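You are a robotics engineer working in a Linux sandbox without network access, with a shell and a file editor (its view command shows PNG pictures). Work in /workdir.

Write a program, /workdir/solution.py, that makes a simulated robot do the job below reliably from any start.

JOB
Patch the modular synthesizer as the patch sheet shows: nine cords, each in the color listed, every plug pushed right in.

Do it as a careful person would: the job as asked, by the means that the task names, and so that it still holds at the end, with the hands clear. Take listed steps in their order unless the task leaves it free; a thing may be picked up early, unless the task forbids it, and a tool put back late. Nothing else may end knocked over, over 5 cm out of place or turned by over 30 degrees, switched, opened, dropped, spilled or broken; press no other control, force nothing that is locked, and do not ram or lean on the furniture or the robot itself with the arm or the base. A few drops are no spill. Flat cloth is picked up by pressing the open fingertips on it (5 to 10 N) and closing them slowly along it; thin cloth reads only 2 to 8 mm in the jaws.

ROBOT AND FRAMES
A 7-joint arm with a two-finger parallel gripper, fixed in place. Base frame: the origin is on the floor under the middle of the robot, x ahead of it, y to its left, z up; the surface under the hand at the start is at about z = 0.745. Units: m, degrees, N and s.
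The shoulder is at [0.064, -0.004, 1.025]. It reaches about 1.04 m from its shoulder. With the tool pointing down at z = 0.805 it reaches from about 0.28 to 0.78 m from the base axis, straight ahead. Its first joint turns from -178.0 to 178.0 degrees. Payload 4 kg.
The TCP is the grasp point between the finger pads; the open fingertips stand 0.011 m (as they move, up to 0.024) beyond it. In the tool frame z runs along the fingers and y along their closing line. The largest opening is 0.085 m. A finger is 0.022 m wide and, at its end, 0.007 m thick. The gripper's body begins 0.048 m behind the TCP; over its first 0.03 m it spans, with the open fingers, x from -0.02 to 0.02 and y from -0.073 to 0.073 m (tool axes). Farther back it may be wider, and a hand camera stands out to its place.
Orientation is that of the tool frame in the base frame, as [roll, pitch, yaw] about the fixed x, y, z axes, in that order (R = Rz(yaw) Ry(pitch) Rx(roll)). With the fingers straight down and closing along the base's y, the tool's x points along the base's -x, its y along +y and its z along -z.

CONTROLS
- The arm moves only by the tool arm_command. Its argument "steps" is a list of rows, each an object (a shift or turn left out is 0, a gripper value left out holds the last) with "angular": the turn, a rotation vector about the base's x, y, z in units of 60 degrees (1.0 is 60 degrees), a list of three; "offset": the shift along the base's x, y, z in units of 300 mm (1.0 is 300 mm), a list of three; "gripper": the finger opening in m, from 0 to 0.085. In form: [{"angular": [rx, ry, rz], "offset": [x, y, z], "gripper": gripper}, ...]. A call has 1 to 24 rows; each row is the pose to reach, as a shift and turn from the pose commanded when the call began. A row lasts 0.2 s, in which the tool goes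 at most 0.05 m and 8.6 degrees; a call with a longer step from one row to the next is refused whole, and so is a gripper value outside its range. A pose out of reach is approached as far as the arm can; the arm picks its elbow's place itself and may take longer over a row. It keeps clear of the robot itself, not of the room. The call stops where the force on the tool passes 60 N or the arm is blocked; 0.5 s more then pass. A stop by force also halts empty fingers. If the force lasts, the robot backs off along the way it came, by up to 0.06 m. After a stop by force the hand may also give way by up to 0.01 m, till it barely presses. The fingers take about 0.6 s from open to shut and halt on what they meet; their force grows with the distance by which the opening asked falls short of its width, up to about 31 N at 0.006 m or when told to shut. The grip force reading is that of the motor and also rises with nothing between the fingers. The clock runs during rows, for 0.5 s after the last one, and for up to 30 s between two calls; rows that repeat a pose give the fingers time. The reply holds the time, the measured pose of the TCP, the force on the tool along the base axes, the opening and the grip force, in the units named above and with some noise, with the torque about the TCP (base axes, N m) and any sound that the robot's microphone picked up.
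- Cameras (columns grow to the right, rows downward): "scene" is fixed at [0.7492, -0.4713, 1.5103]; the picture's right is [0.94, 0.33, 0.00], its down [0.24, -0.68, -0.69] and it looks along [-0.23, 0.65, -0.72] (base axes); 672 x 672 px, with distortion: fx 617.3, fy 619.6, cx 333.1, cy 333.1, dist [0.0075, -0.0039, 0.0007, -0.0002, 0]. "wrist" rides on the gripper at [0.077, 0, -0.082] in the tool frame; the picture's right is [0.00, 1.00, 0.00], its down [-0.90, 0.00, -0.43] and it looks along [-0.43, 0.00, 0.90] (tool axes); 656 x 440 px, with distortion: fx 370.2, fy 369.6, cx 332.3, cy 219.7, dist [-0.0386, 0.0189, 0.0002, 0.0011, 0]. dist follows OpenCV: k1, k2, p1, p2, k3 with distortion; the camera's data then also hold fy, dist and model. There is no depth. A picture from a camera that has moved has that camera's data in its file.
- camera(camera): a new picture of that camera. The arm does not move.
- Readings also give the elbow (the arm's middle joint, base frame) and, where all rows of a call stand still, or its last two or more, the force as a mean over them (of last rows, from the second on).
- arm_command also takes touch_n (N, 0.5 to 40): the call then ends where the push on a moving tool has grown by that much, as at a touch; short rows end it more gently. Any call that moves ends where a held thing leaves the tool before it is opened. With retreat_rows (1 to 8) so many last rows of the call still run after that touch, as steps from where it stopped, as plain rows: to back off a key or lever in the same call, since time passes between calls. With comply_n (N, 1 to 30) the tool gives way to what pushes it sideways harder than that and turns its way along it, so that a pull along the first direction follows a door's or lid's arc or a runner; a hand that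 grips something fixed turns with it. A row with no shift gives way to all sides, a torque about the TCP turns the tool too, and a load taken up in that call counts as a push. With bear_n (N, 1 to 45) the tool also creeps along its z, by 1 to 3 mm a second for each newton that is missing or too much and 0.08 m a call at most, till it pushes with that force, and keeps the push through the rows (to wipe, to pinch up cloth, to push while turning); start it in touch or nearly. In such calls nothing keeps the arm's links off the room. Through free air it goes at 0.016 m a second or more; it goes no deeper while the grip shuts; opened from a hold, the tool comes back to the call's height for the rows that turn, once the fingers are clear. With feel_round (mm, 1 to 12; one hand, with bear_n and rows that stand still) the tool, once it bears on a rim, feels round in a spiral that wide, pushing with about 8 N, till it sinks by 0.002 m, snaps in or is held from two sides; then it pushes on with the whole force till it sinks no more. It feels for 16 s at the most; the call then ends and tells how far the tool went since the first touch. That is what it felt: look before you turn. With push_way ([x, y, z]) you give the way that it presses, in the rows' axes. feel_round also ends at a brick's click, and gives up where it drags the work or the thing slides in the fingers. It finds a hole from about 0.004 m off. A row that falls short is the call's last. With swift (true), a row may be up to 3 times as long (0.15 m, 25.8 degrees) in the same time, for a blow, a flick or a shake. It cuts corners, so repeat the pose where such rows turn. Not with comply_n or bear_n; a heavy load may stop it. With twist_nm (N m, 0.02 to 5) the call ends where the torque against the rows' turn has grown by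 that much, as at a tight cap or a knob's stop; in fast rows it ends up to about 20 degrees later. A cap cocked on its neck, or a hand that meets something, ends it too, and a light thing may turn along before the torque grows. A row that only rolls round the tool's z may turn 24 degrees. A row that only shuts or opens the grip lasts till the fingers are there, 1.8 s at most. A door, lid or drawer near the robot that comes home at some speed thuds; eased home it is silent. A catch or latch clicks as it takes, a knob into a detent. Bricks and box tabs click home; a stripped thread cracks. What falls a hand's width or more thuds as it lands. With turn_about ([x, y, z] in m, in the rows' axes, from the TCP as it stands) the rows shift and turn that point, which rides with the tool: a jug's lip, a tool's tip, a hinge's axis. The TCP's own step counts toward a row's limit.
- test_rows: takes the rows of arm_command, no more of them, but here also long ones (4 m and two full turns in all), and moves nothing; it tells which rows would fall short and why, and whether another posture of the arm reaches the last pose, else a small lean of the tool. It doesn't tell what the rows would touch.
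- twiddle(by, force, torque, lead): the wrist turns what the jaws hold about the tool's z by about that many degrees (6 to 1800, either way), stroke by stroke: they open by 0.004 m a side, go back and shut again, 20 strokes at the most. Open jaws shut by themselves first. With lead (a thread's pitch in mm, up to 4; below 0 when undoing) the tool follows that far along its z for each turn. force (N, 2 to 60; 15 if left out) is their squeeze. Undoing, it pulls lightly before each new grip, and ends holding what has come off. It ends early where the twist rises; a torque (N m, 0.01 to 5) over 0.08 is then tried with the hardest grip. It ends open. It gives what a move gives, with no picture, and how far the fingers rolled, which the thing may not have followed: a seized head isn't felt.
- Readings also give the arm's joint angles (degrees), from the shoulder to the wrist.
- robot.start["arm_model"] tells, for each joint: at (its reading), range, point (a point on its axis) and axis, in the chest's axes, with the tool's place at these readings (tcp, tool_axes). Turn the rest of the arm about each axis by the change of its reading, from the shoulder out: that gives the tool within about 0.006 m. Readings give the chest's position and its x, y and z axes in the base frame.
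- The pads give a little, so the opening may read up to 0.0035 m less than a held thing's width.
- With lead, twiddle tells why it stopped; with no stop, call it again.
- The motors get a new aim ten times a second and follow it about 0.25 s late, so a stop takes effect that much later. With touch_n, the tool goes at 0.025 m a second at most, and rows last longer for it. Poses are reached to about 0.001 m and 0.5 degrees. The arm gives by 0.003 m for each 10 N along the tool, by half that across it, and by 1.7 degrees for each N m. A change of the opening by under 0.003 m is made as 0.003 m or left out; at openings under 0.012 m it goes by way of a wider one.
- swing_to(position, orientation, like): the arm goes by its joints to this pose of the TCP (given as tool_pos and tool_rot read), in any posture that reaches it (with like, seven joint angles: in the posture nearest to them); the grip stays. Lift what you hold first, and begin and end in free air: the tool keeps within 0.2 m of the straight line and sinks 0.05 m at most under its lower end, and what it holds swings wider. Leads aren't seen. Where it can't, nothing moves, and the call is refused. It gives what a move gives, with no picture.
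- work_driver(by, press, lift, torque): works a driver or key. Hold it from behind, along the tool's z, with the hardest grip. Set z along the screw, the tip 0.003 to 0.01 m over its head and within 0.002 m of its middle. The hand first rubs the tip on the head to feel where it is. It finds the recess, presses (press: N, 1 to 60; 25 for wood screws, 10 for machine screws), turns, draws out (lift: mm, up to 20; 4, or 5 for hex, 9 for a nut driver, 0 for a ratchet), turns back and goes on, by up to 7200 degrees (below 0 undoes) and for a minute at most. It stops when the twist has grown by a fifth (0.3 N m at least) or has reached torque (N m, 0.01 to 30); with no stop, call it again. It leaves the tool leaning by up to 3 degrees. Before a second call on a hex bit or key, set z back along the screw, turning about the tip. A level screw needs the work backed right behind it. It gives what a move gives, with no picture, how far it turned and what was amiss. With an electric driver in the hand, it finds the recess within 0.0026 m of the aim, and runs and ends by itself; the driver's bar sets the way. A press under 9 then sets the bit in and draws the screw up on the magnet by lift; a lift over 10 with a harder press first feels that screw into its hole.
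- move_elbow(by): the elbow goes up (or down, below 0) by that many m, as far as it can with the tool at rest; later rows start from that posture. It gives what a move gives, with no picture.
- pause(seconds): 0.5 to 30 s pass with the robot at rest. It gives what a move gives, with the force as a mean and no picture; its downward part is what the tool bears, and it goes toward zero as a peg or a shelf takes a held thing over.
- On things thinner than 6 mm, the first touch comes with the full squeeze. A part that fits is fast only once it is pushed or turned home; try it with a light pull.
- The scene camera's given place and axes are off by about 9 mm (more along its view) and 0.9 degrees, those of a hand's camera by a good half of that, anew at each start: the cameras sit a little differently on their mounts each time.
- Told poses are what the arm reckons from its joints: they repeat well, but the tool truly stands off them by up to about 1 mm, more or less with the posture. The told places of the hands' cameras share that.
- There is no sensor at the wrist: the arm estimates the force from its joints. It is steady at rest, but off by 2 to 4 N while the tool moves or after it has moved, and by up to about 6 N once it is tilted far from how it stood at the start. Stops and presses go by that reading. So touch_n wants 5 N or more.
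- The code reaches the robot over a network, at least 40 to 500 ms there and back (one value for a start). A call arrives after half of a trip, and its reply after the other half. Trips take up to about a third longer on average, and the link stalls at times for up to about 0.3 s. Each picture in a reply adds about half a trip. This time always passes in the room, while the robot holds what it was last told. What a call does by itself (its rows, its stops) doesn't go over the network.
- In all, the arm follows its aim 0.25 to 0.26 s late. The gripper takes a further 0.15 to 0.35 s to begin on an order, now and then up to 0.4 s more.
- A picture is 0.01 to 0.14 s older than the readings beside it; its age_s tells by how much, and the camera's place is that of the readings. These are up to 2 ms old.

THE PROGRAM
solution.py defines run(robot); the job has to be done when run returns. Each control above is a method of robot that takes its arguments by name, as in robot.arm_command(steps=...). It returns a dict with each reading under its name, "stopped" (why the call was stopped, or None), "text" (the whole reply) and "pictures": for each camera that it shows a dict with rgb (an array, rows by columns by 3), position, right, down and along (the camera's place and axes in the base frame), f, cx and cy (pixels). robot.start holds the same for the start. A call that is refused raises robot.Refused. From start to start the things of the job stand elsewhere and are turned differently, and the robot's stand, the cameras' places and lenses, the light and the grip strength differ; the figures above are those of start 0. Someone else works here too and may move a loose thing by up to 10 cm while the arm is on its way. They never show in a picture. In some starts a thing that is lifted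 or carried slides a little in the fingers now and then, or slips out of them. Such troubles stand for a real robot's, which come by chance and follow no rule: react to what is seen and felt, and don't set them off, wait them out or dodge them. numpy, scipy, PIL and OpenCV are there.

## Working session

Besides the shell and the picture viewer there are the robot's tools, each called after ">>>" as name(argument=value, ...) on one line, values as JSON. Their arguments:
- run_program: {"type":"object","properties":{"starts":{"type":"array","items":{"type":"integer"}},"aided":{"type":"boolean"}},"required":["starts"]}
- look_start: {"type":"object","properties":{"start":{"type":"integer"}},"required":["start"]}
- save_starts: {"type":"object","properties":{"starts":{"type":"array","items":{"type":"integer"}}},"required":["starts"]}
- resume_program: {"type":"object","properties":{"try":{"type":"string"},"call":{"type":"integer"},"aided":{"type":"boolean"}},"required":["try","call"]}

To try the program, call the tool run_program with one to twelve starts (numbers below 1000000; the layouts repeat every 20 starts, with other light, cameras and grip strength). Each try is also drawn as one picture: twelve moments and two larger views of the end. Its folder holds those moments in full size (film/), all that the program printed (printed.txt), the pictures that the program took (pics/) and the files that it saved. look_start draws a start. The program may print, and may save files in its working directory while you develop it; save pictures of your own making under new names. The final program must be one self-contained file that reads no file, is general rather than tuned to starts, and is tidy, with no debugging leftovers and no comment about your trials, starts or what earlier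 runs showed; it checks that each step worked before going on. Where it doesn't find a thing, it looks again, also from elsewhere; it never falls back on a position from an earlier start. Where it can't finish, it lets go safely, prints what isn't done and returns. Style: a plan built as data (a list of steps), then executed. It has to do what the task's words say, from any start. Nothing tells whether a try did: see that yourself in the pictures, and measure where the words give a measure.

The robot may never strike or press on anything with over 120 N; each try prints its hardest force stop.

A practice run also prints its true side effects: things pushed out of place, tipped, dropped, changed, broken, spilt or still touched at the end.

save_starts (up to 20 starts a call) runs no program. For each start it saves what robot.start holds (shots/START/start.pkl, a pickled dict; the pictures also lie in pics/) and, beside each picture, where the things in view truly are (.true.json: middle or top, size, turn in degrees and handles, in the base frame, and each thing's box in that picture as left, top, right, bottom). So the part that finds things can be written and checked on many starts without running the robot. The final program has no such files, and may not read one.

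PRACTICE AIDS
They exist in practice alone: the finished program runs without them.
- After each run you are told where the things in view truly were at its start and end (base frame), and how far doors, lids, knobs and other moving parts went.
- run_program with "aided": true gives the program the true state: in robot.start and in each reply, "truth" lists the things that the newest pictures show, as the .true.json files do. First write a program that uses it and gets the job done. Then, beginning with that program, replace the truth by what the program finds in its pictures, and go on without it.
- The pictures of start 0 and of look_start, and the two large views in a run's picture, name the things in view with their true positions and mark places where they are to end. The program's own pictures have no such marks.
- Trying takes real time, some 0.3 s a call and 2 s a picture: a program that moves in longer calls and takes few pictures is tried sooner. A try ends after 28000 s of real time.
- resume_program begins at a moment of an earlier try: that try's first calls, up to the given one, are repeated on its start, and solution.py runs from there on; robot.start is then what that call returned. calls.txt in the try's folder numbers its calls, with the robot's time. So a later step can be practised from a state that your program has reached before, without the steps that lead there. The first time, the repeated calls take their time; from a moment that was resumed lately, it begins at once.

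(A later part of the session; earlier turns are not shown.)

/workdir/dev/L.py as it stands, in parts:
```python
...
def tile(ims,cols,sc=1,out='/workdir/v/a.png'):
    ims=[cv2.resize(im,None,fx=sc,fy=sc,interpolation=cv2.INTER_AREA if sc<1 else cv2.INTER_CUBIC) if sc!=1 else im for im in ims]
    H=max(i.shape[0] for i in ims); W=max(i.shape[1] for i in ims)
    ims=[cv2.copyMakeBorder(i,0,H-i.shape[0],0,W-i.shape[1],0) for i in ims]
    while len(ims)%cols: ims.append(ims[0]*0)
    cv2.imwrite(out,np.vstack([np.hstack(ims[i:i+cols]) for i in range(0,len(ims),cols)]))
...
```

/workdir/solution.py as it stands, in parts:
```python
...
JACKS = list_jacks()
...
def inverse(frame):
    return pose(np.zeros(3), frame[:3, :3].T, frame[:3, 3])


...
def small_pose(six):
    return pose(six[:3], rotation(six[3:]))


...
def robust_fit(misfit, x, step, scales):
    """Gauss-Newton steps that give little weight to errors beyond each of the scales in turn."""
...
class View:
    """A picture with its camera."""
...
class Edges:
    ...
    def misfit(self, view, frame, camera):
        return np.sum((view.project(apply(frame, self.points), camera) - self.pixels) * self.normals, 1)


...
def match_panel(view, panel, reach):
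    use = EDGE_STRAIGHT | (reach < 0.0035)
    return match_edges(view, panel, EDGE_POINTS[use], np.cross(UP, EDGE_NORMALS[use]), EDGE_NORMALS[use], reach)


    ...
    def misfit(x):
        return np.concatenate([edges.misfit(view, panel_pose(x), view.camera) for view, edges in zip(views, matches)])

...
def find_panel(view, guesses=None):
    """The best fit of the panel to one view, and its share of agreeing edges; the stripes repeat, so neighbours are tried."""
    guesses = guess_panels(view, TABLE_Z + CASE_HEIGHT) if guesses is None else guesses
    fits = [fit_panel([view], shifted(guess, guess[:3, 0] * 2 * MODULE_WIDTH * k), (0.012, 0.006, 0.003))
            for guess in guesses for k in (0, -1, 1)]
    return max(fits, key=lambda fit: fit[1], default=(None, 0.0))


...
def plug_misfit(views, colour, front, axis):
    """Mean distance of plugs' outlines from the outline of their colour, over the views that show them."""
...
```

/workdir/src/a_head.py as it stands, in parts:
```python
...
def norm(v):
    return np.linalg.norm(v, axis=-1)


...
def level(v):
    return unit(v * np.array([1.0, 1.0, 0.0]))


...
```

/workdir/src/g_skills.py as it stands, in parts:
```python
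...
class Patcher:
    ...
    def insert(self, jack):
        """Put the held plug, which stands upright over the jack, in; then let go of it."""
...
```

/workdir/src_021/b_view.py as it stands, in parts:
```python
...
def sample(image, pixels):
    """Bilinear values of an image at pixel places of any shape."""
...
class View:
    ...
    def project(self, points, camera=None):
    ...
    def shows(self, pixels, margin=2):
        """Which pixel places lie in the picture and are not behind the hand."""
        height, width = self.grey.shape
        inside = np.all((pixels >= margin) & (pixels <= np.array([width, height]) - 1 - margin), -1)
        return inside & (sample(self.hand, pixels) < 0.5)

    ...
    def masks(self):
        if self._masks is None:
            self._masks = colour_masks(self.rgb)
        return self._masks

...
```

```bash
cd /workdir && sed -n 543,600p solution.py; cat > dev/seat.py <<'E'
"""Offline: how high each plug stands, from the last wrist pictures of a try."""
import sys,glob,os,json,importlib.util,numpy as np,cv2
from PIL import Image
spec=importlib.util.spec_from_file_location('S','/workdir/dev/final_021.py'); S=importlib.util.module_from_spec(spec); sys.modules['S']=S; spec.loader.exec_module(S)
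def load(f):
    d=json.load(open(f[:-4]+'.json')); d['rgb']=np.array(Image.open(f).convert('RGB')); return S.View(d)
def six(view,panel):
    x=np.zeros(6)
    for reach in (0.006,0.003,0.003,0.0015,0.0015):
        view.camera=view.told@S.small_pose(x)
        e=S.match_panel(view,panel,reach)
        if len(e.points)<30: return 0
        x=S.robust_fit(lambda y:np.append(e.misfit(view,panel,view.told@S.small_pose(y)),np.tile(y*[20,20,20,10,10,10],2)),x,1e-5,max(0.4,reach*300)*np.array([4,2,1,1]))
    view.camera=view.told@S.small_pose(x)
    return np.sum(np.abs(e.misfit(view,panel,view.camera))<0.9)/e.sought
def views_of(d,n=3):
    fs=sorted(glob.glob(d+'/pics/*_wrist.png'),key=lambda f:int(os.path.basename(f).split('_')[0]))
    for f in fs[1:6]:
        panel,share=S.find_panel(load(f))
        if share>0.7: break
    vs=[load(f) for f in fs[-n:]]; out=[]
    for v in vs:
        p,sh=S.find_panel(v,[panel]); q=six(v,p)
        v.camera=S.inverse(p)@v.camera
        if q>0.6: out.append(v)
    return out
WANT={j:c for c,a,b in S.PATCH_SHEET for j in (a,b)}
def height(vs,jack):
    c=WANT[jack]; dz=np.arange(-0.003,0.012,0.0002)
    front=S.JACKS[jack]+np.outer(dz,S.UP)
    err,cnt=S.plug_misfit(vs,c,front,np.tile(-S.UP,(len(dz),1)))
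    k=err.argmin(); return dz[k]*1000,err[k]*1000
if __name__=='__main__':
    print('      '+' '.join(f'{j[:3]}{j.split()[1][:2]:<2}' for j in WANT)); print('      '+' '.join(f'{c[:5]:>5}' for c in WANT.values()))
    for s in sys.argv[2:]:
        vs=views_of(f'/workdir/runs/{int(sys.argv[1]):03d}_start{s}')
        print(f'{s:>3} {len(vs)} '+' '.join(f'{height(vs,j)[0]:5.1f}' for j in WANT),flush=True)
E
time python dev/seat.py 21 100 103 105 109 110 111 114 115 118 119 102 107
```

```text
# ---------------------------------------------------------------- finding plugs

@dataclass
class Plug:
    colour: str
    front: np.ndarray    # middle of the barrel's front face
    axis: np.ndarray     # from the cord to the pin
    misfit: float = 0.0  # of its outline in the pictures, in metres

    def at(self, along):
        return self.front + np.multiply.outer(along, self.axis)

    @property
    def middle(self):
        return self.at(-BARREL / 2)

    def moved(self, frame):
        return Plug(self.colour, apply(frame, self.front), frame[:3, :3] @ self.axis, self.misfit)


def outline_table():
    """Points of a plug's coloured outline: place along it, radius, angle from its side toward its front."""
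    half = [(s, BARREL_RADIUS, 0) for s in np.linspace(-0.023, -0.002, 7)]
    half += [(-0.027, 0.0036, 0), (-0.03, 0.0032, 0), (-0.033, 0.0027, 0)]
    half += [(0, BARREL_RADIUS, angle) for angle in (20, 40, 55, 70, 84)]
    return np.array(half + [(s, radius, 180 - angle) for s, radius, angle in half])


OUTLINE = outline_table()


def outline(front, axis, eye):
    """Points in space on the outline of plugs as seen from `eye`; works on arrays of plugs."""
    sight = unit(eye - front + axis * BARREL / 2)
    side = unit(np.cross(axis, sight))
    forward = np.cross(side, axis) * np.where(np.sum(axis * sight, -1, keepdims=True) < 0, 1, -1)
    along, radius, angle = (OUTLINE[:, k, None] for k in range(3))
    return (front[..., None, :] + along * axis[..., None, :]
            + radius * (np.cos(np.radians(angle)) * side[..., None, :] + np.sin(np.radians(angle)) * forward[..., None, :]))


def colour_depth(view, colour, points):
    """How far, in metres, points appear inside a colour, and which of them the view shows."""
    pixels = view.project(points)
    return sample(view.field(colour), pixels) * view.pixel_size(points), view.shows(pixels)


def plug_misfit(views, colour, front, axis):
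    """Mean distance of plugs' outlines from the outline of their colour, over the views that show them."""
    total, count = 0.0, 0.0
    spine = front[..., None, :] + np.array([-0.004, -0.012, -0.021, -0.03, -0.039])[:, None] * axis[..., None, :]
    for view in views:
        depth, shown = colour_depth(view, colour, outline(front, axis, view.place))
        inner, _ = colour_depth(view, colour, spine)
        error = np.minimum(np.abs(depth), 0.002).mean(-1) + np.clip(0.0005 - inner, 0, 0.002).mean(-1)
        seen = shown.mean(-1) > 0.9
        total, count = total + error * seen, count + seen
      CLOBE STECL CLOBA WOBRE STEGA SHAGA STEPI TONPI WOBSI FILSW SHAOU LEVGA TONRA FILIN FILOU LEVIN LEVOU MAIIN
      yello yello yello yello yello yello  blue  blue  blue  blue  blue  blue   red   red   red   red   red   red
100 3  11.0   1.8   1.0   2.8   2.4   1.2   1.6   2.4   1.0  11.8   3.0   2.8   2.2   1.8   3.0   1.0   2.6   1.4
103 3  11.0   2.4   2.0   9.4   3.6   2.2   3.4   2.6   2.0   2.6   3.4   2.0   2.2   2.6   2.8   2.6   2.6   2.8
105 3   2.0   2.2   3.0   2.6   3.6   2.8   4.4   3.6   2.0   4.2   2.4   1.6   3.0   3.6   3.2   2.0   3.2   2.6Traceback (most recent call last):
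  File "/workdir/dev/seat.py", line 37, in <module>
    print(f'{s:>3} {len(vs)} '+' '.join(f'{height(vs,j)[0]:5.1f}' for j in WANT),flush=True)
                               ~~~~~~~~^^^^^^^^^^^^^^^^^^^^^^^^^^^^^^^^^^^^^^^^^
  File "/workdir/dev/seat.py", line 37, in <genexpr>
    print(f'{s:>3} {len(vs)} '+' '.join(f'{height(vs,j)[0]:5.1f}' for j in WANT),flush=True)
                                           ~~~~~~^^^^^^
  File "/workdir/dev/seat.py", line 32, in height
    k=err.argmin(); return dz[k]*1000,err[k]*1000
                                      ~~~^^^
IndexError: too many indices for array: array is 0-dimensional, but 1 were indexed

real	0m4.191s
user	0m4.254s
sys	0m0.064s
```

```bash
cd /workdir && cat > dev/seat2.py <<'E'
"""Offline: height of the lower edge of each plug's coloured barrel over the panel, per view."""
import sys; sys.path.insert(0,'/workdir/dev')
from seat import *
def views_of(d,n=3):
    fs=sorted(glob.glob(d+'/pics/*_wrist.png'),key=lambda f:int(os.path.basename(f).split('_')[0]))
    panel=None
    for f in fs[:8]:
        p,share=S.find_panel(load(f))
        if share>0.7: panel=p;break
    out=[]
    for f in fs[-n:]:
        best=None
        for guess in ([panel] if panel is not None else [])+[None]:
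            v=load(f); p,sh=S.find_panel(v,None if guess is None else [guess])
            if p is None: continue
            q=six(v,p); v.camera=S.inverse(p)@v.camera
            if best is None or q>best[0]: best=(q,v)
            if q>0.7: break
        if best and best[0]>0.6: out.append(best[1])
    return out
def edge(v,jack):
    c=WANT[jack]; J=S.JACKS[jack]; to=S.level(v.place-J); side=np.cross(S.UP,to)
    z=np.arange(-0.002,0.014,0.0001); res=[]
    for a in np.radians((-25,0,25)):
        P=J+S.BARREL_RADIUS*(np.cos(a)*to+np.sin(a)*side)+np.outer(z,S.UP); px=v.project(P)
        if not v.shows(px).all(): return None
        own=S.sample(v.masks[c].astype(np.float32),px)>0.5
        other=S.sample((v.cords&~v.masks[c]).astype(np.float32),px)>0.3
        if not own.any(): return None
        k=own.argmax()
        if k==0 or other[:k+5].any() or own[k:k+40].mean()<0.9: return None
        res.append(z[k])
    return np.median(res)*1000
if __name__=='__main__':
    print('      '+' '.join(f'{j[:3]}{j.split()[1][:2]:<2}' for j in WANT)); print('      '+' '.join(f'{c[:5]:>5}' for c in WANT.values()))
    rows=[]; T=[]
    for s in sys.argv[2:]:
        vs=views_of(f'/workdir/runs/{int(sys.argv[1]):03d}_start{s}')
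        h=[]
        for j in WANT:
            e=[x for x in (edge(v,j) for v in vs) if x is not None]; h.append(np.median(e) if e else np.nan)
        T.append(h); print(f'{s:>3} {len(vs)} '+' '.join(f'{x:5.1f}' for x in h),flush=True)
        tiles=[]
        for j in list(WANT)[8:]:
            cand=[v for v in vs if v.shows(v.project(S.JACKS[j]),25)]
            cand.sort(key=lambda v:(edge(v,j) is None,S.norm(v.place-S.JACKS[j])))
            if not cand: tiles.append(np.zeros((130,130,3),np.uint8)); continue
            v=cand[0]; u=v.project(S.JACKS[j]+S.UP*0.008)
            t=cv2.resize(cv2.getRectSubPix(v.rgb,(44,44),tuple(map(float,u))),(130,130),interpolation=cv2.INTER_CUBIC)
            tiles.append((255*(t/255.)**.7).astype(np.uint8))
        r=np.hstack(tiles); cv2.putText(r,s,(2,14),0,.5,(255,255,255),2); rows.append(r)
    Image.fromarray(np.vstack(rows[:6])).save('/workdir/v/seatA.png'); Image.fromarray(np.vstack(rows[6:])).save('/workdir/v/seatB.png')
    T=np.array(T); cols=np.array(list(WANT.values()))
    for c in S.COLOURS:
        x=T[:,cols==c].ravel(); x=x[~np.isnan(x)]; print(c,len(x),'of',T[:,cols==c].size,'median %.1f min %.1f max %.1f'%(np.median(x),x.min(),x.max()))
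E
time python dev/seat2.py 21 100 103 105 109 110 111 114 115 118 119 102 107
```

```text
      CLOBE STECL CLOBA WOBRE STEGA SHAGA STEPI TONPI WOBSI FILSW SHAOU LEVGA TONRA FILIN FILOU LEVIN LEVOU MAIIN
      yello yello yello yello yello yello  blue  blue  blue  blue  blue  blue   red   red   red   red   red   red
100 3   2.8   1.8   1.0   2.8   2.1   1.1   1.6   2.4   2.1   2.9   3.1   2.3   2.7   1.9   3.4   1.1   3.1   1.3
103 3   nan   2.6   1.9   1.7   3.4   nan   2.9   2.7   2.9   3.1   3.1   1.7   2.5   2.7   2.7   2.5   2.7   2.9
105 3   2.0   2.4   3.0   2.6   3.5   2.6   4.0   3.7   2.4   3.3   2.5   2.2   3.1   3.9   3.4   2.0   3.8   2.5
109 3   1.4   2.3   1.5   1.0   1.6   1.9   nan   2.7   2.3   2.5   2.7   1.2   1.5   2.3   2.0   2.7   2.2   1.8
110 3   3.0   3.4   3.4   4.3   3.2   5.1   8.9   6.3   2.5   4.1  11.2   nan   2.2   4.7   7.1   2.9   5.4   2.1
111 3   2.2   nan   2.3   3.3   1.2   0.9   6.1   2.4   3.5   2.2   2.7   3.0   2.4   2.5   2.0   1.1   2.4   2.0
114 3   1.3   3.1   2.5   1.1   3.1   2.2   5.9   4.1   3.2   3.3   nan   1.7   3.6   2.5   2.9   2.2   2.9   2.5
115 3   1.0   1.5   1.7   1.1   2.7   1.0   2.4   2.1   2.4   1.7   3.0   2.0   1.3   2.2   2.8   2.3   2.0   2.8
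118 3   2.1   2.2   2.0   1.8   1.5   0.7   2.3   3.0   1.8   2.5   3.2   1.5   2.7   2.1   4.3   2.1   2.5   2.0
119 3   2.7   2.5   2.0   2.5   3.1   3.3   3.5   4.1   2.3   3.9   4.0   3.2   1.6   2.9   2.8   3.6   4.2   3.0
102 3   1.7   3.5   4.0   1.5   3.2   2.6   4.1   nan   3.5   3.5   4.1   4.6   4.2   3.1   3.8   0.5   2.4   3.0
107 3   0.6   1.4   1.1   1.0   2.2   nan   2.2   1.9   1.8   2.5   2.4   2.1   3.1   1.7   2.6   1.3   2.2   2.1
yellow 68 of 72 median 2.2 min 0.6 max 5.1
blue 68 of 72 median 2.7 min 1.2 max 11.2
red 72 of 72 median 2.5 min 0.5 max 7.1
real	0m14.198s
user	0m14.183s
sys	0m0.124s
```

View /workdir/v/seatA.png

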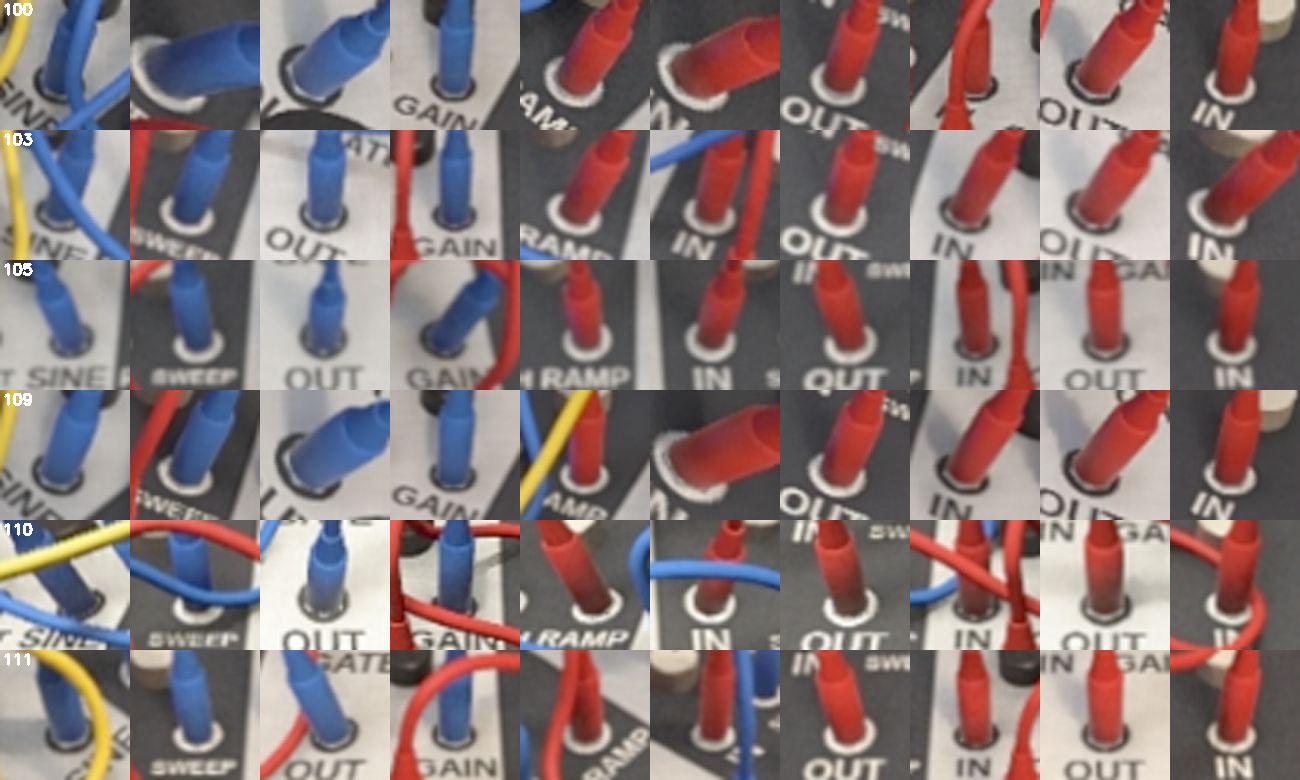

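View /workdir/v/seatB.png

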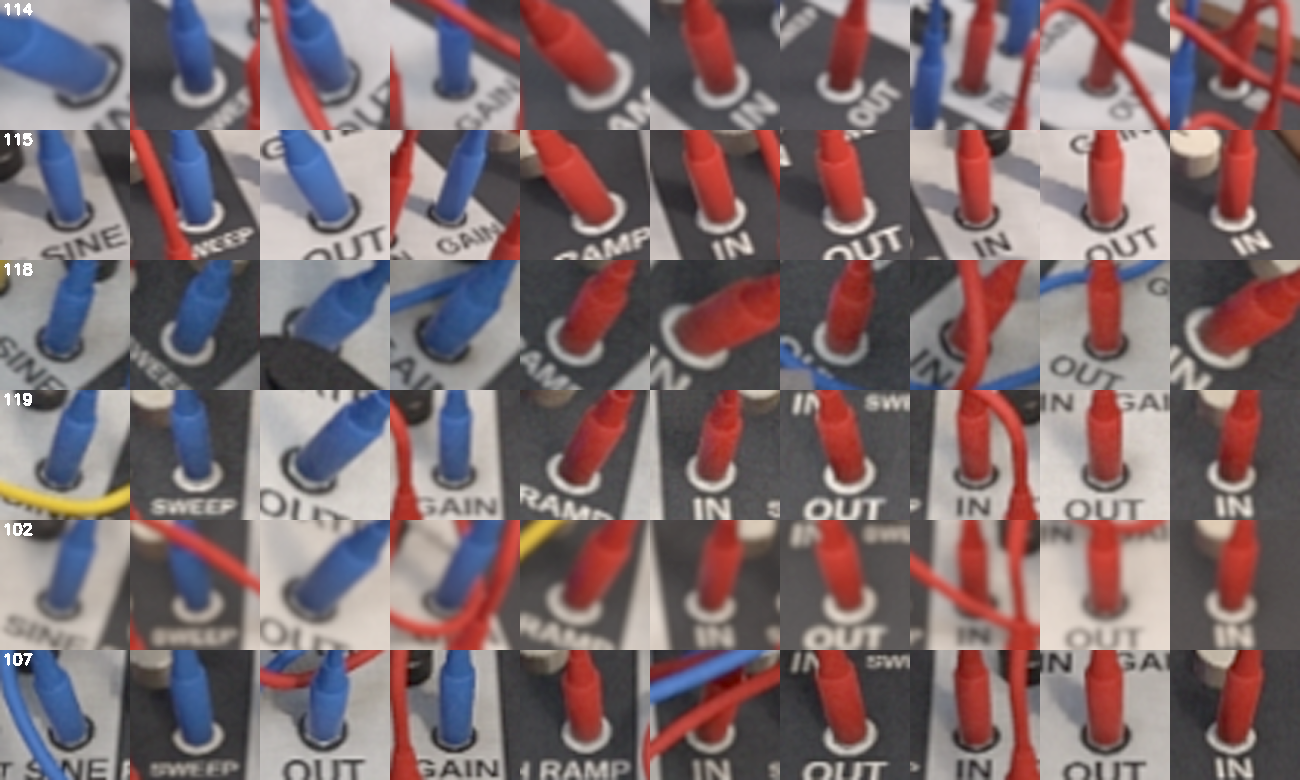

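```bash
cd /workdir && python - <<'E'
from PIL import Image, ImageDraw
import numpy as np
ss=[100,103,105,109,110,111,114,115,118,119,102,107]
for n,part in enumerate((ss[:6],ss[6:])):
    W=Image.new('RGB',(1500,1560))
    for k,s in enumerate(part):
        im=Image.open(f'runs/021_start{s}/film.png').convert('RGB').crop((740,600,1200,920)).resize((750,520),Image.LANCZOS)
        im=Image.fromarray((255*(np.array(im)/255.)**.75).astype('uint8'))
        ImageDraw.Draw(im).text((5,5),str(s),fill=(255,255,255))
        W.paste(im,(k%2*750,k//2*520))
    W.save(f'v/pair{n}.png')
E
```

```text
(no output)
```

View /workdir/v/pair0.png

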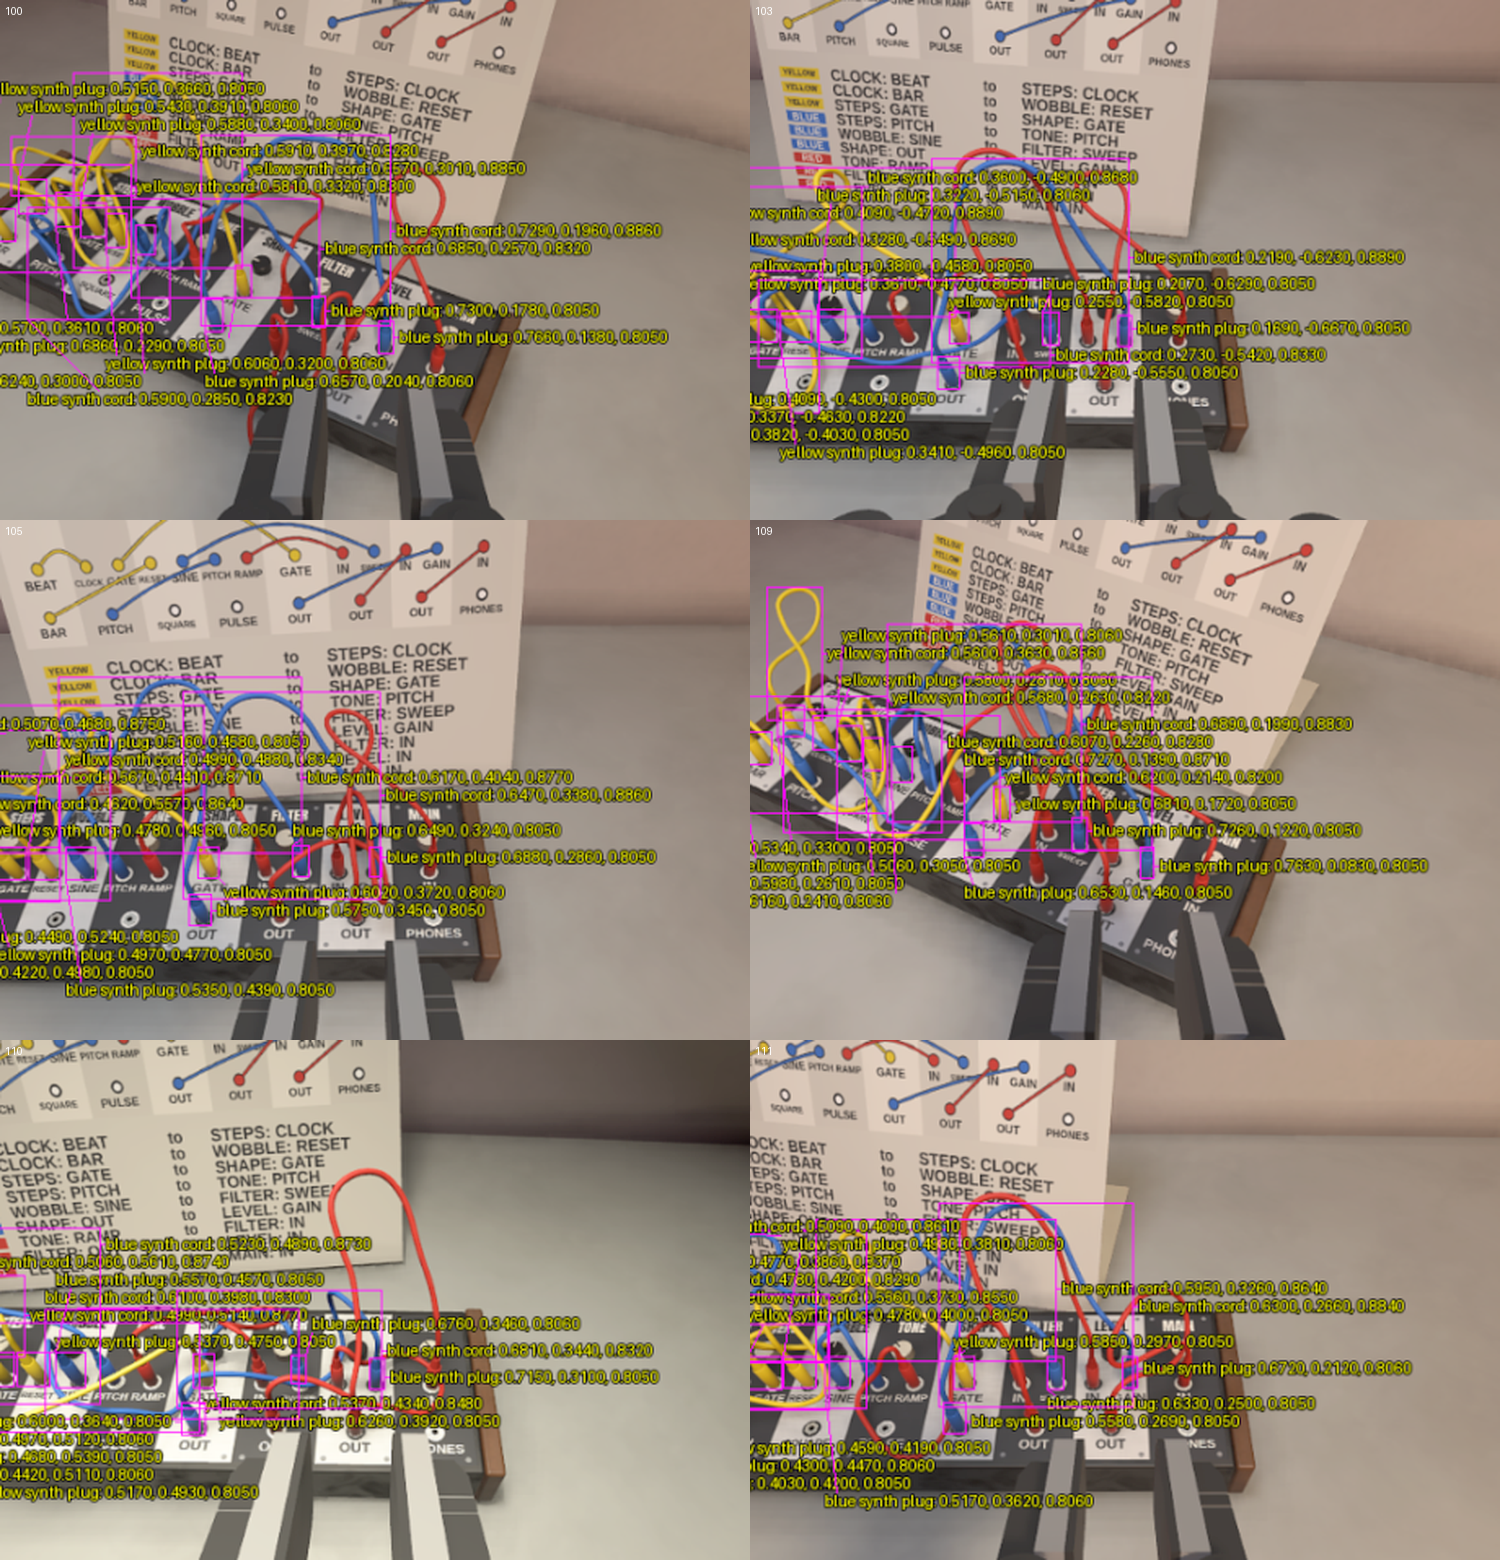

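```bash
cd /workdir && cat > dev/redc.py <<'E'
import sys,glob,numpy as np
from PIL import Image, ImageDraw
name=sys.argv[1]; items=[a.split(':') for a in sys.argv[2:]]
W=Image.new('RGB',(4*400,((len(items)+3)//4)*480))
for k,(s,f) in enumerate(items):
    p=glob.glob(f'/workdir/runs/021_start{s}/film/{int(f):02d}_*.png')[0]
    im=Image.open(p).convert('RGB').crop((120,0,520,400))
    a=np.array(Image.open(glob.glob(f'/workdir/runs/021_start{s}/film/00_*.png')[0]).convert('RGB').crop((120,0,520,400))).astype(float)
    m=((a[...,0]>2.0*a[...,1])&(a[...,0]>2.0*a[...,2])&(a[...,0]>90))|((a[...,2]>1.7*a[...,0])&(a[...,2]>80))
    ys,xs=np.nonzero(m); cx,cy=(np.percentile(xs,2)+np.percentile(xs,98))/2,(np.percentile(ys,1)+np.percentile(ys,99))/2
    x0=int(np.clip(cx-135,0,130)); y0=int(np.clip(cy-162,0,76))
    im=im.crop((x0,y0,x0+270,y0+324)).resize((400,480),Image.LANCZOS)
    im=Image.fromarray((255*(np.array(im)/255.)**.8).astype('uint8'))
    ImageDraw.Draw(im).text((5,5),s+' '+p.split('/')[-1],fill=(255,255,0))
    W.paste(im,(k%4*400,k//4*480))
W.save(f'/workdir/v/{name}.png')
E
python dev/redc.py r1 100:5 103:4 105:4 109:4 110:4 111:4 114:4 115:4 118:4 119:4 102:4 107:4
python dev/redc.py r2 100:9 103:9 105:9 109:9 110:9 111:9 114:9 115:9 118:9 119:9 102:9 107:9
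```

```text
(no output)
```

View /workdir/v/r1.png

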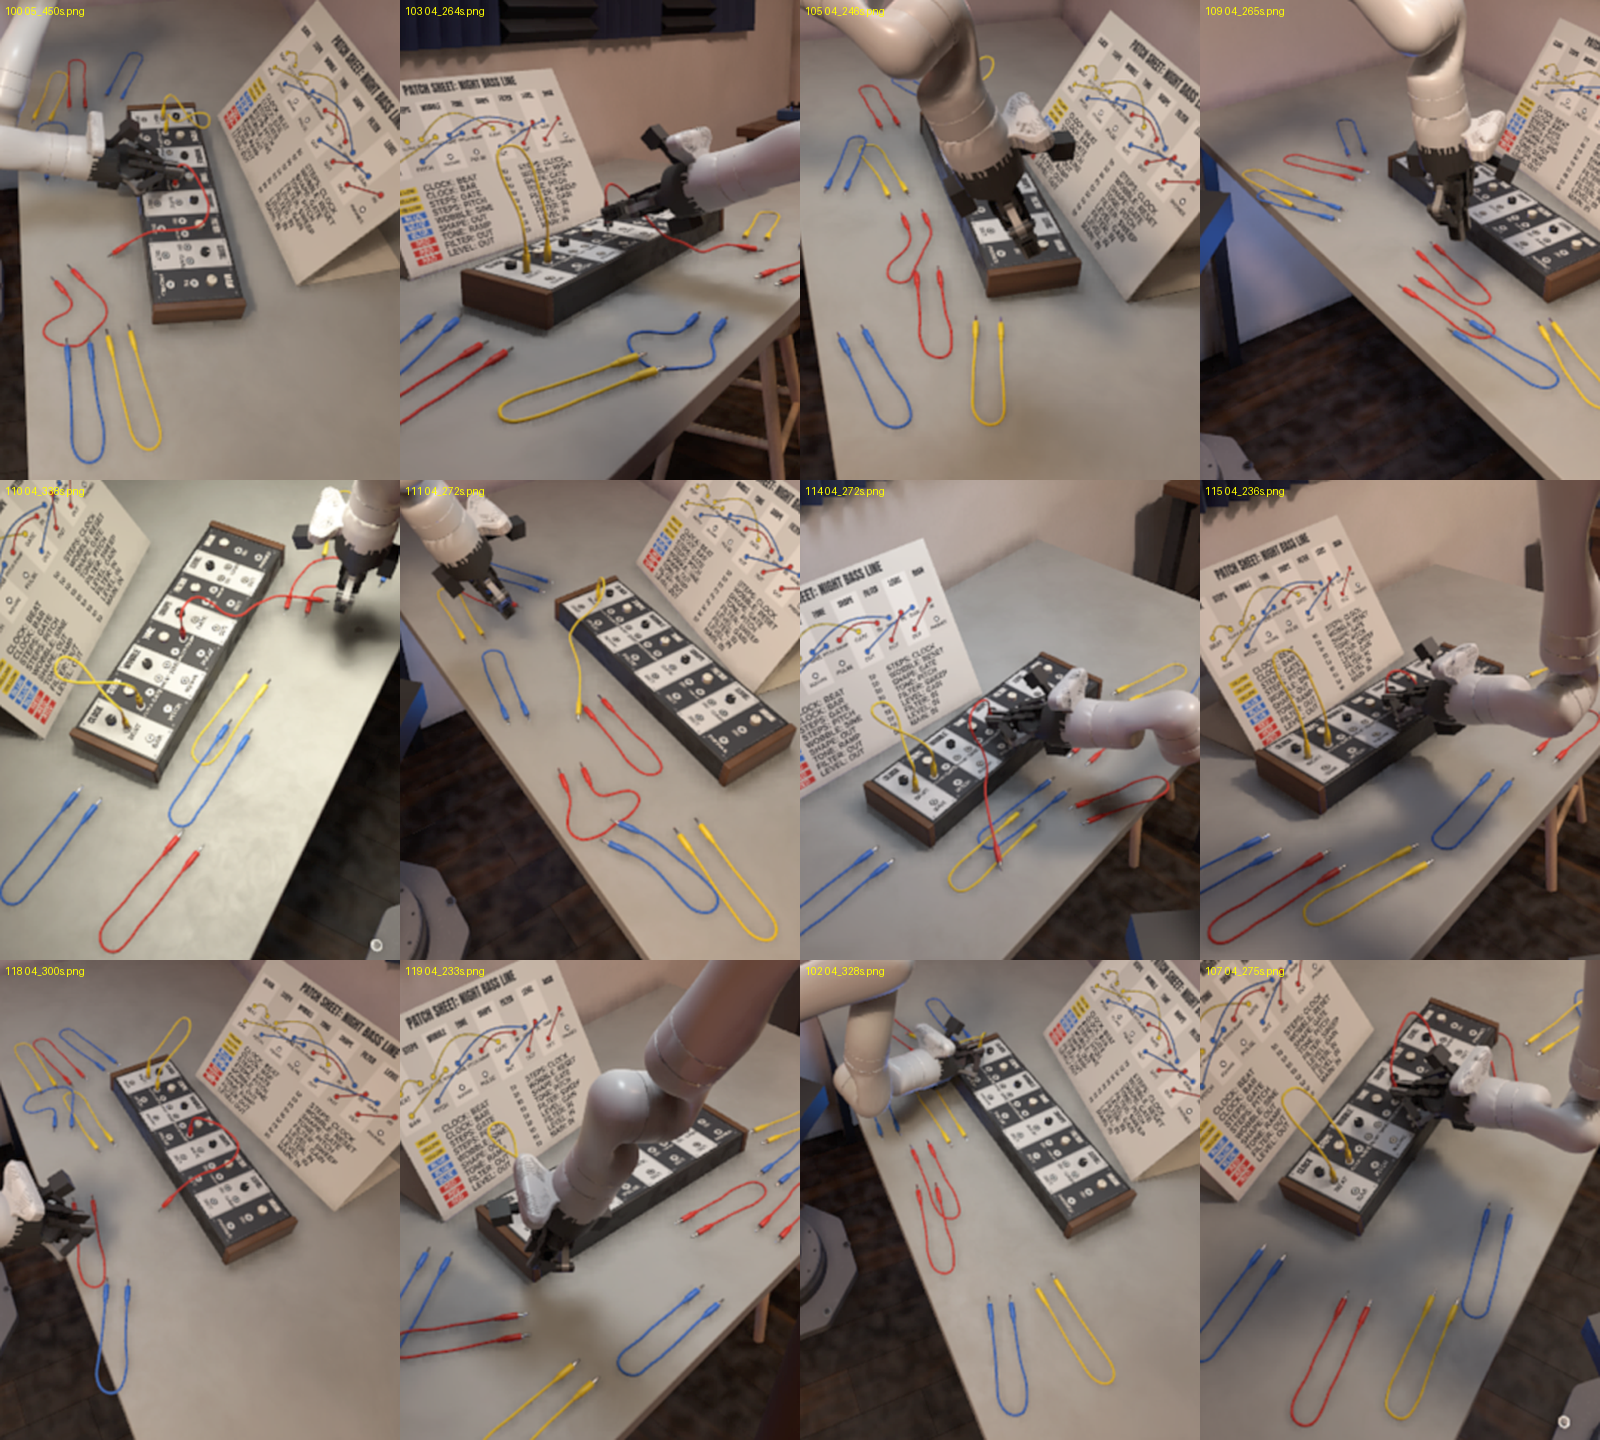

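View /workdir/v/r2.png

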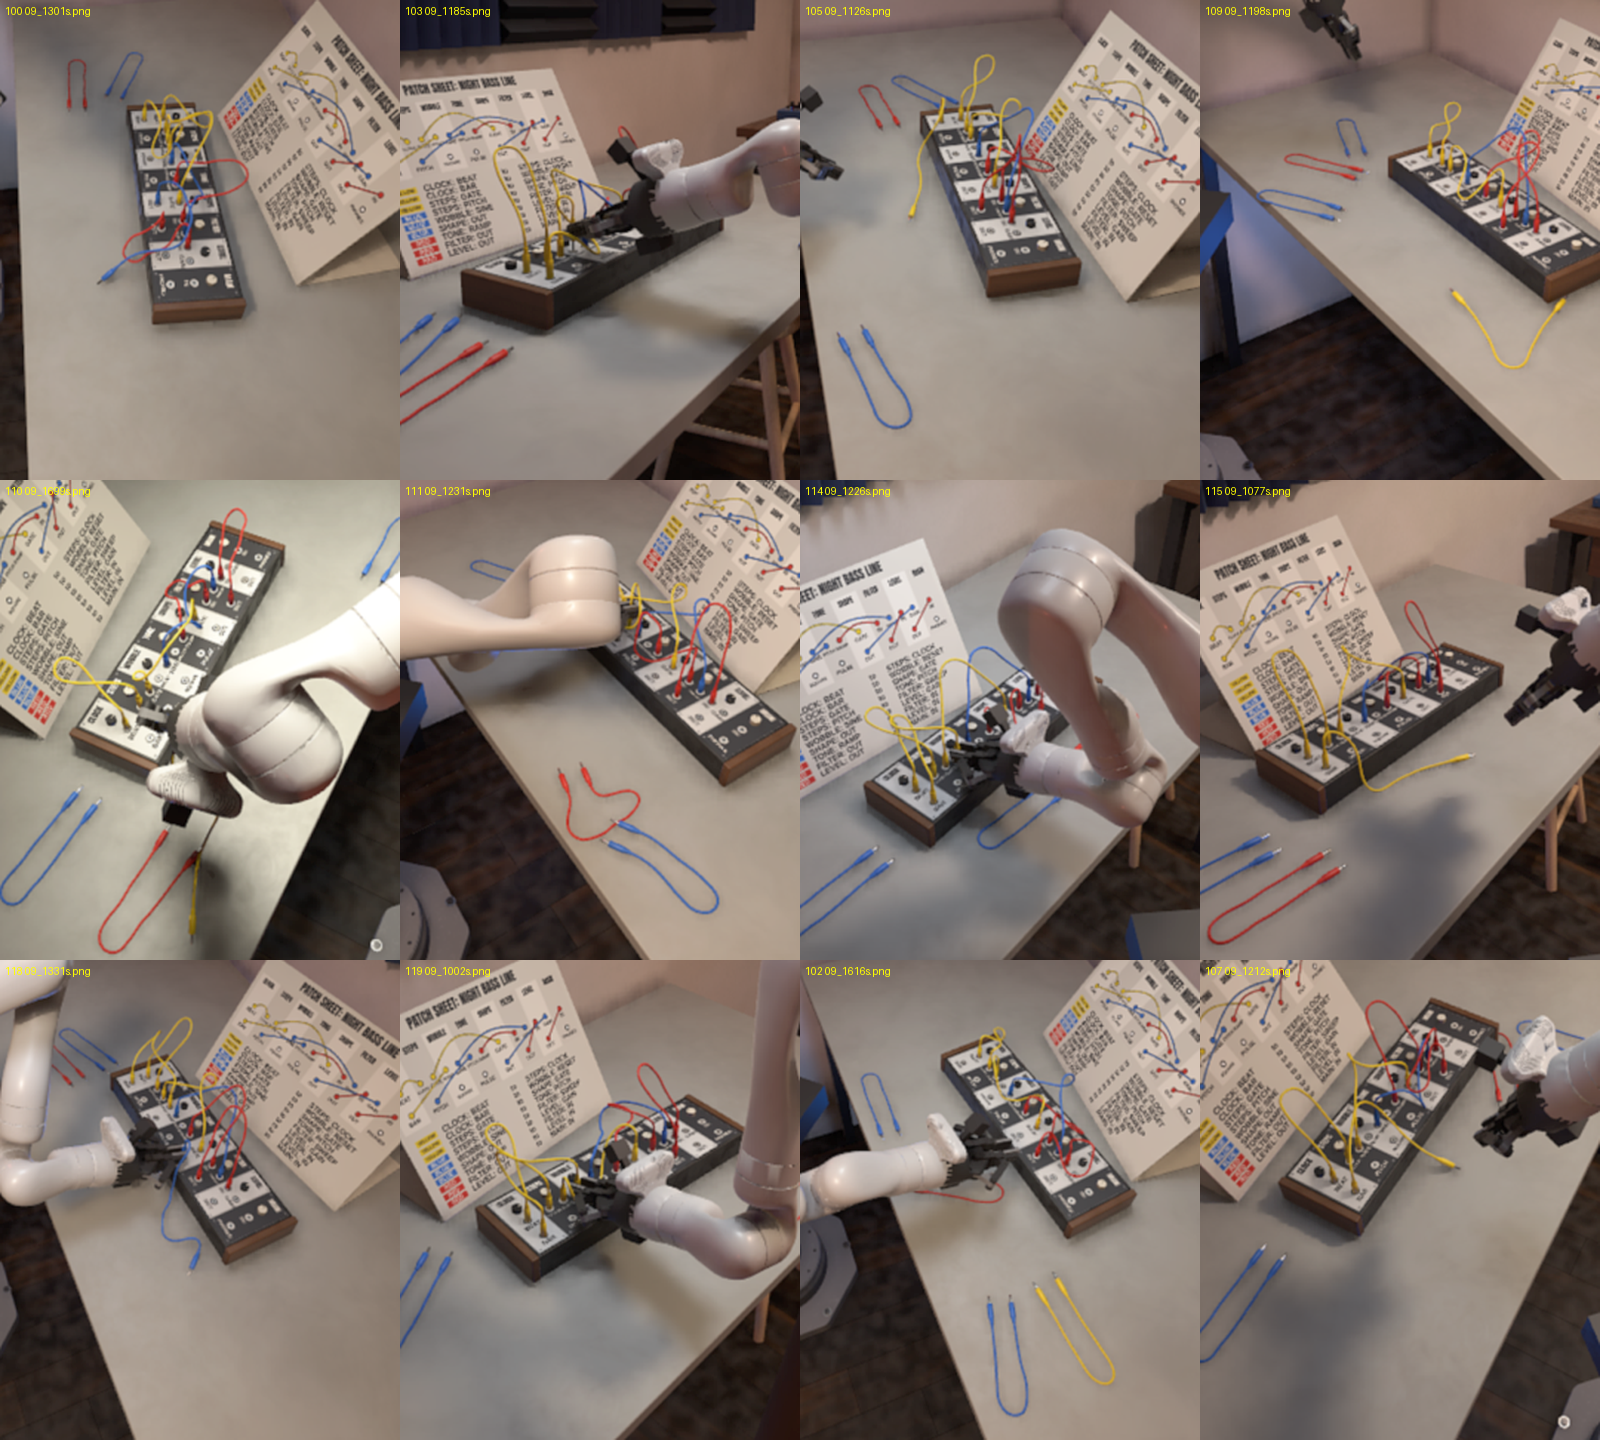

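```bash
cd /workdir && python dev/redc.py r3 100:6 103:6 105:6 109:6 110:7 111:6 114:6 115:6 118:6 119:6 102:7 107:6; cmp solution.py dev/final_021.py && echo same; grep -n -i "open(\|pickle\|imwrite\|\.save\|truth\|DBG\|start [0-9]" solution.py
```

```text
same
```

View /workdir/v/r3.png

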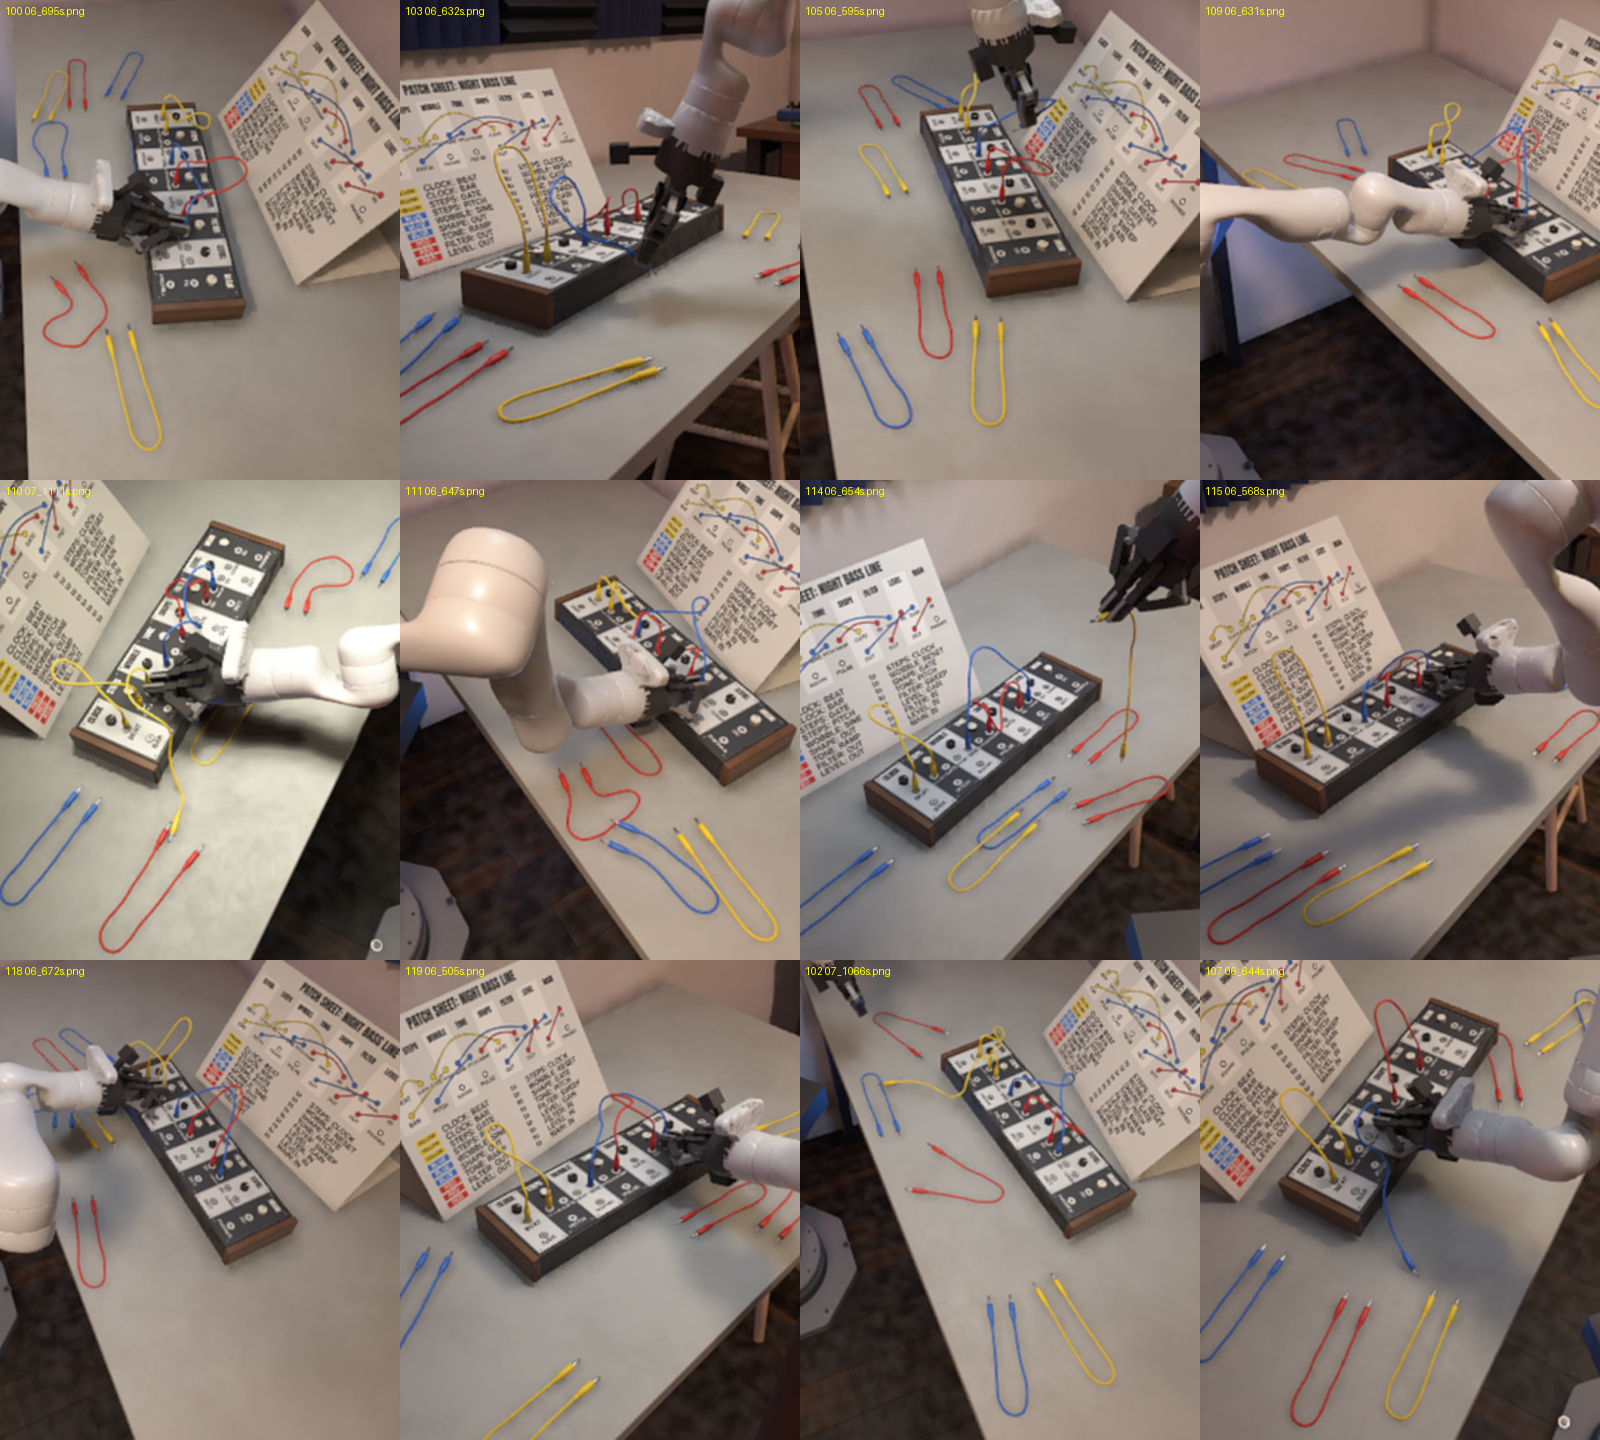

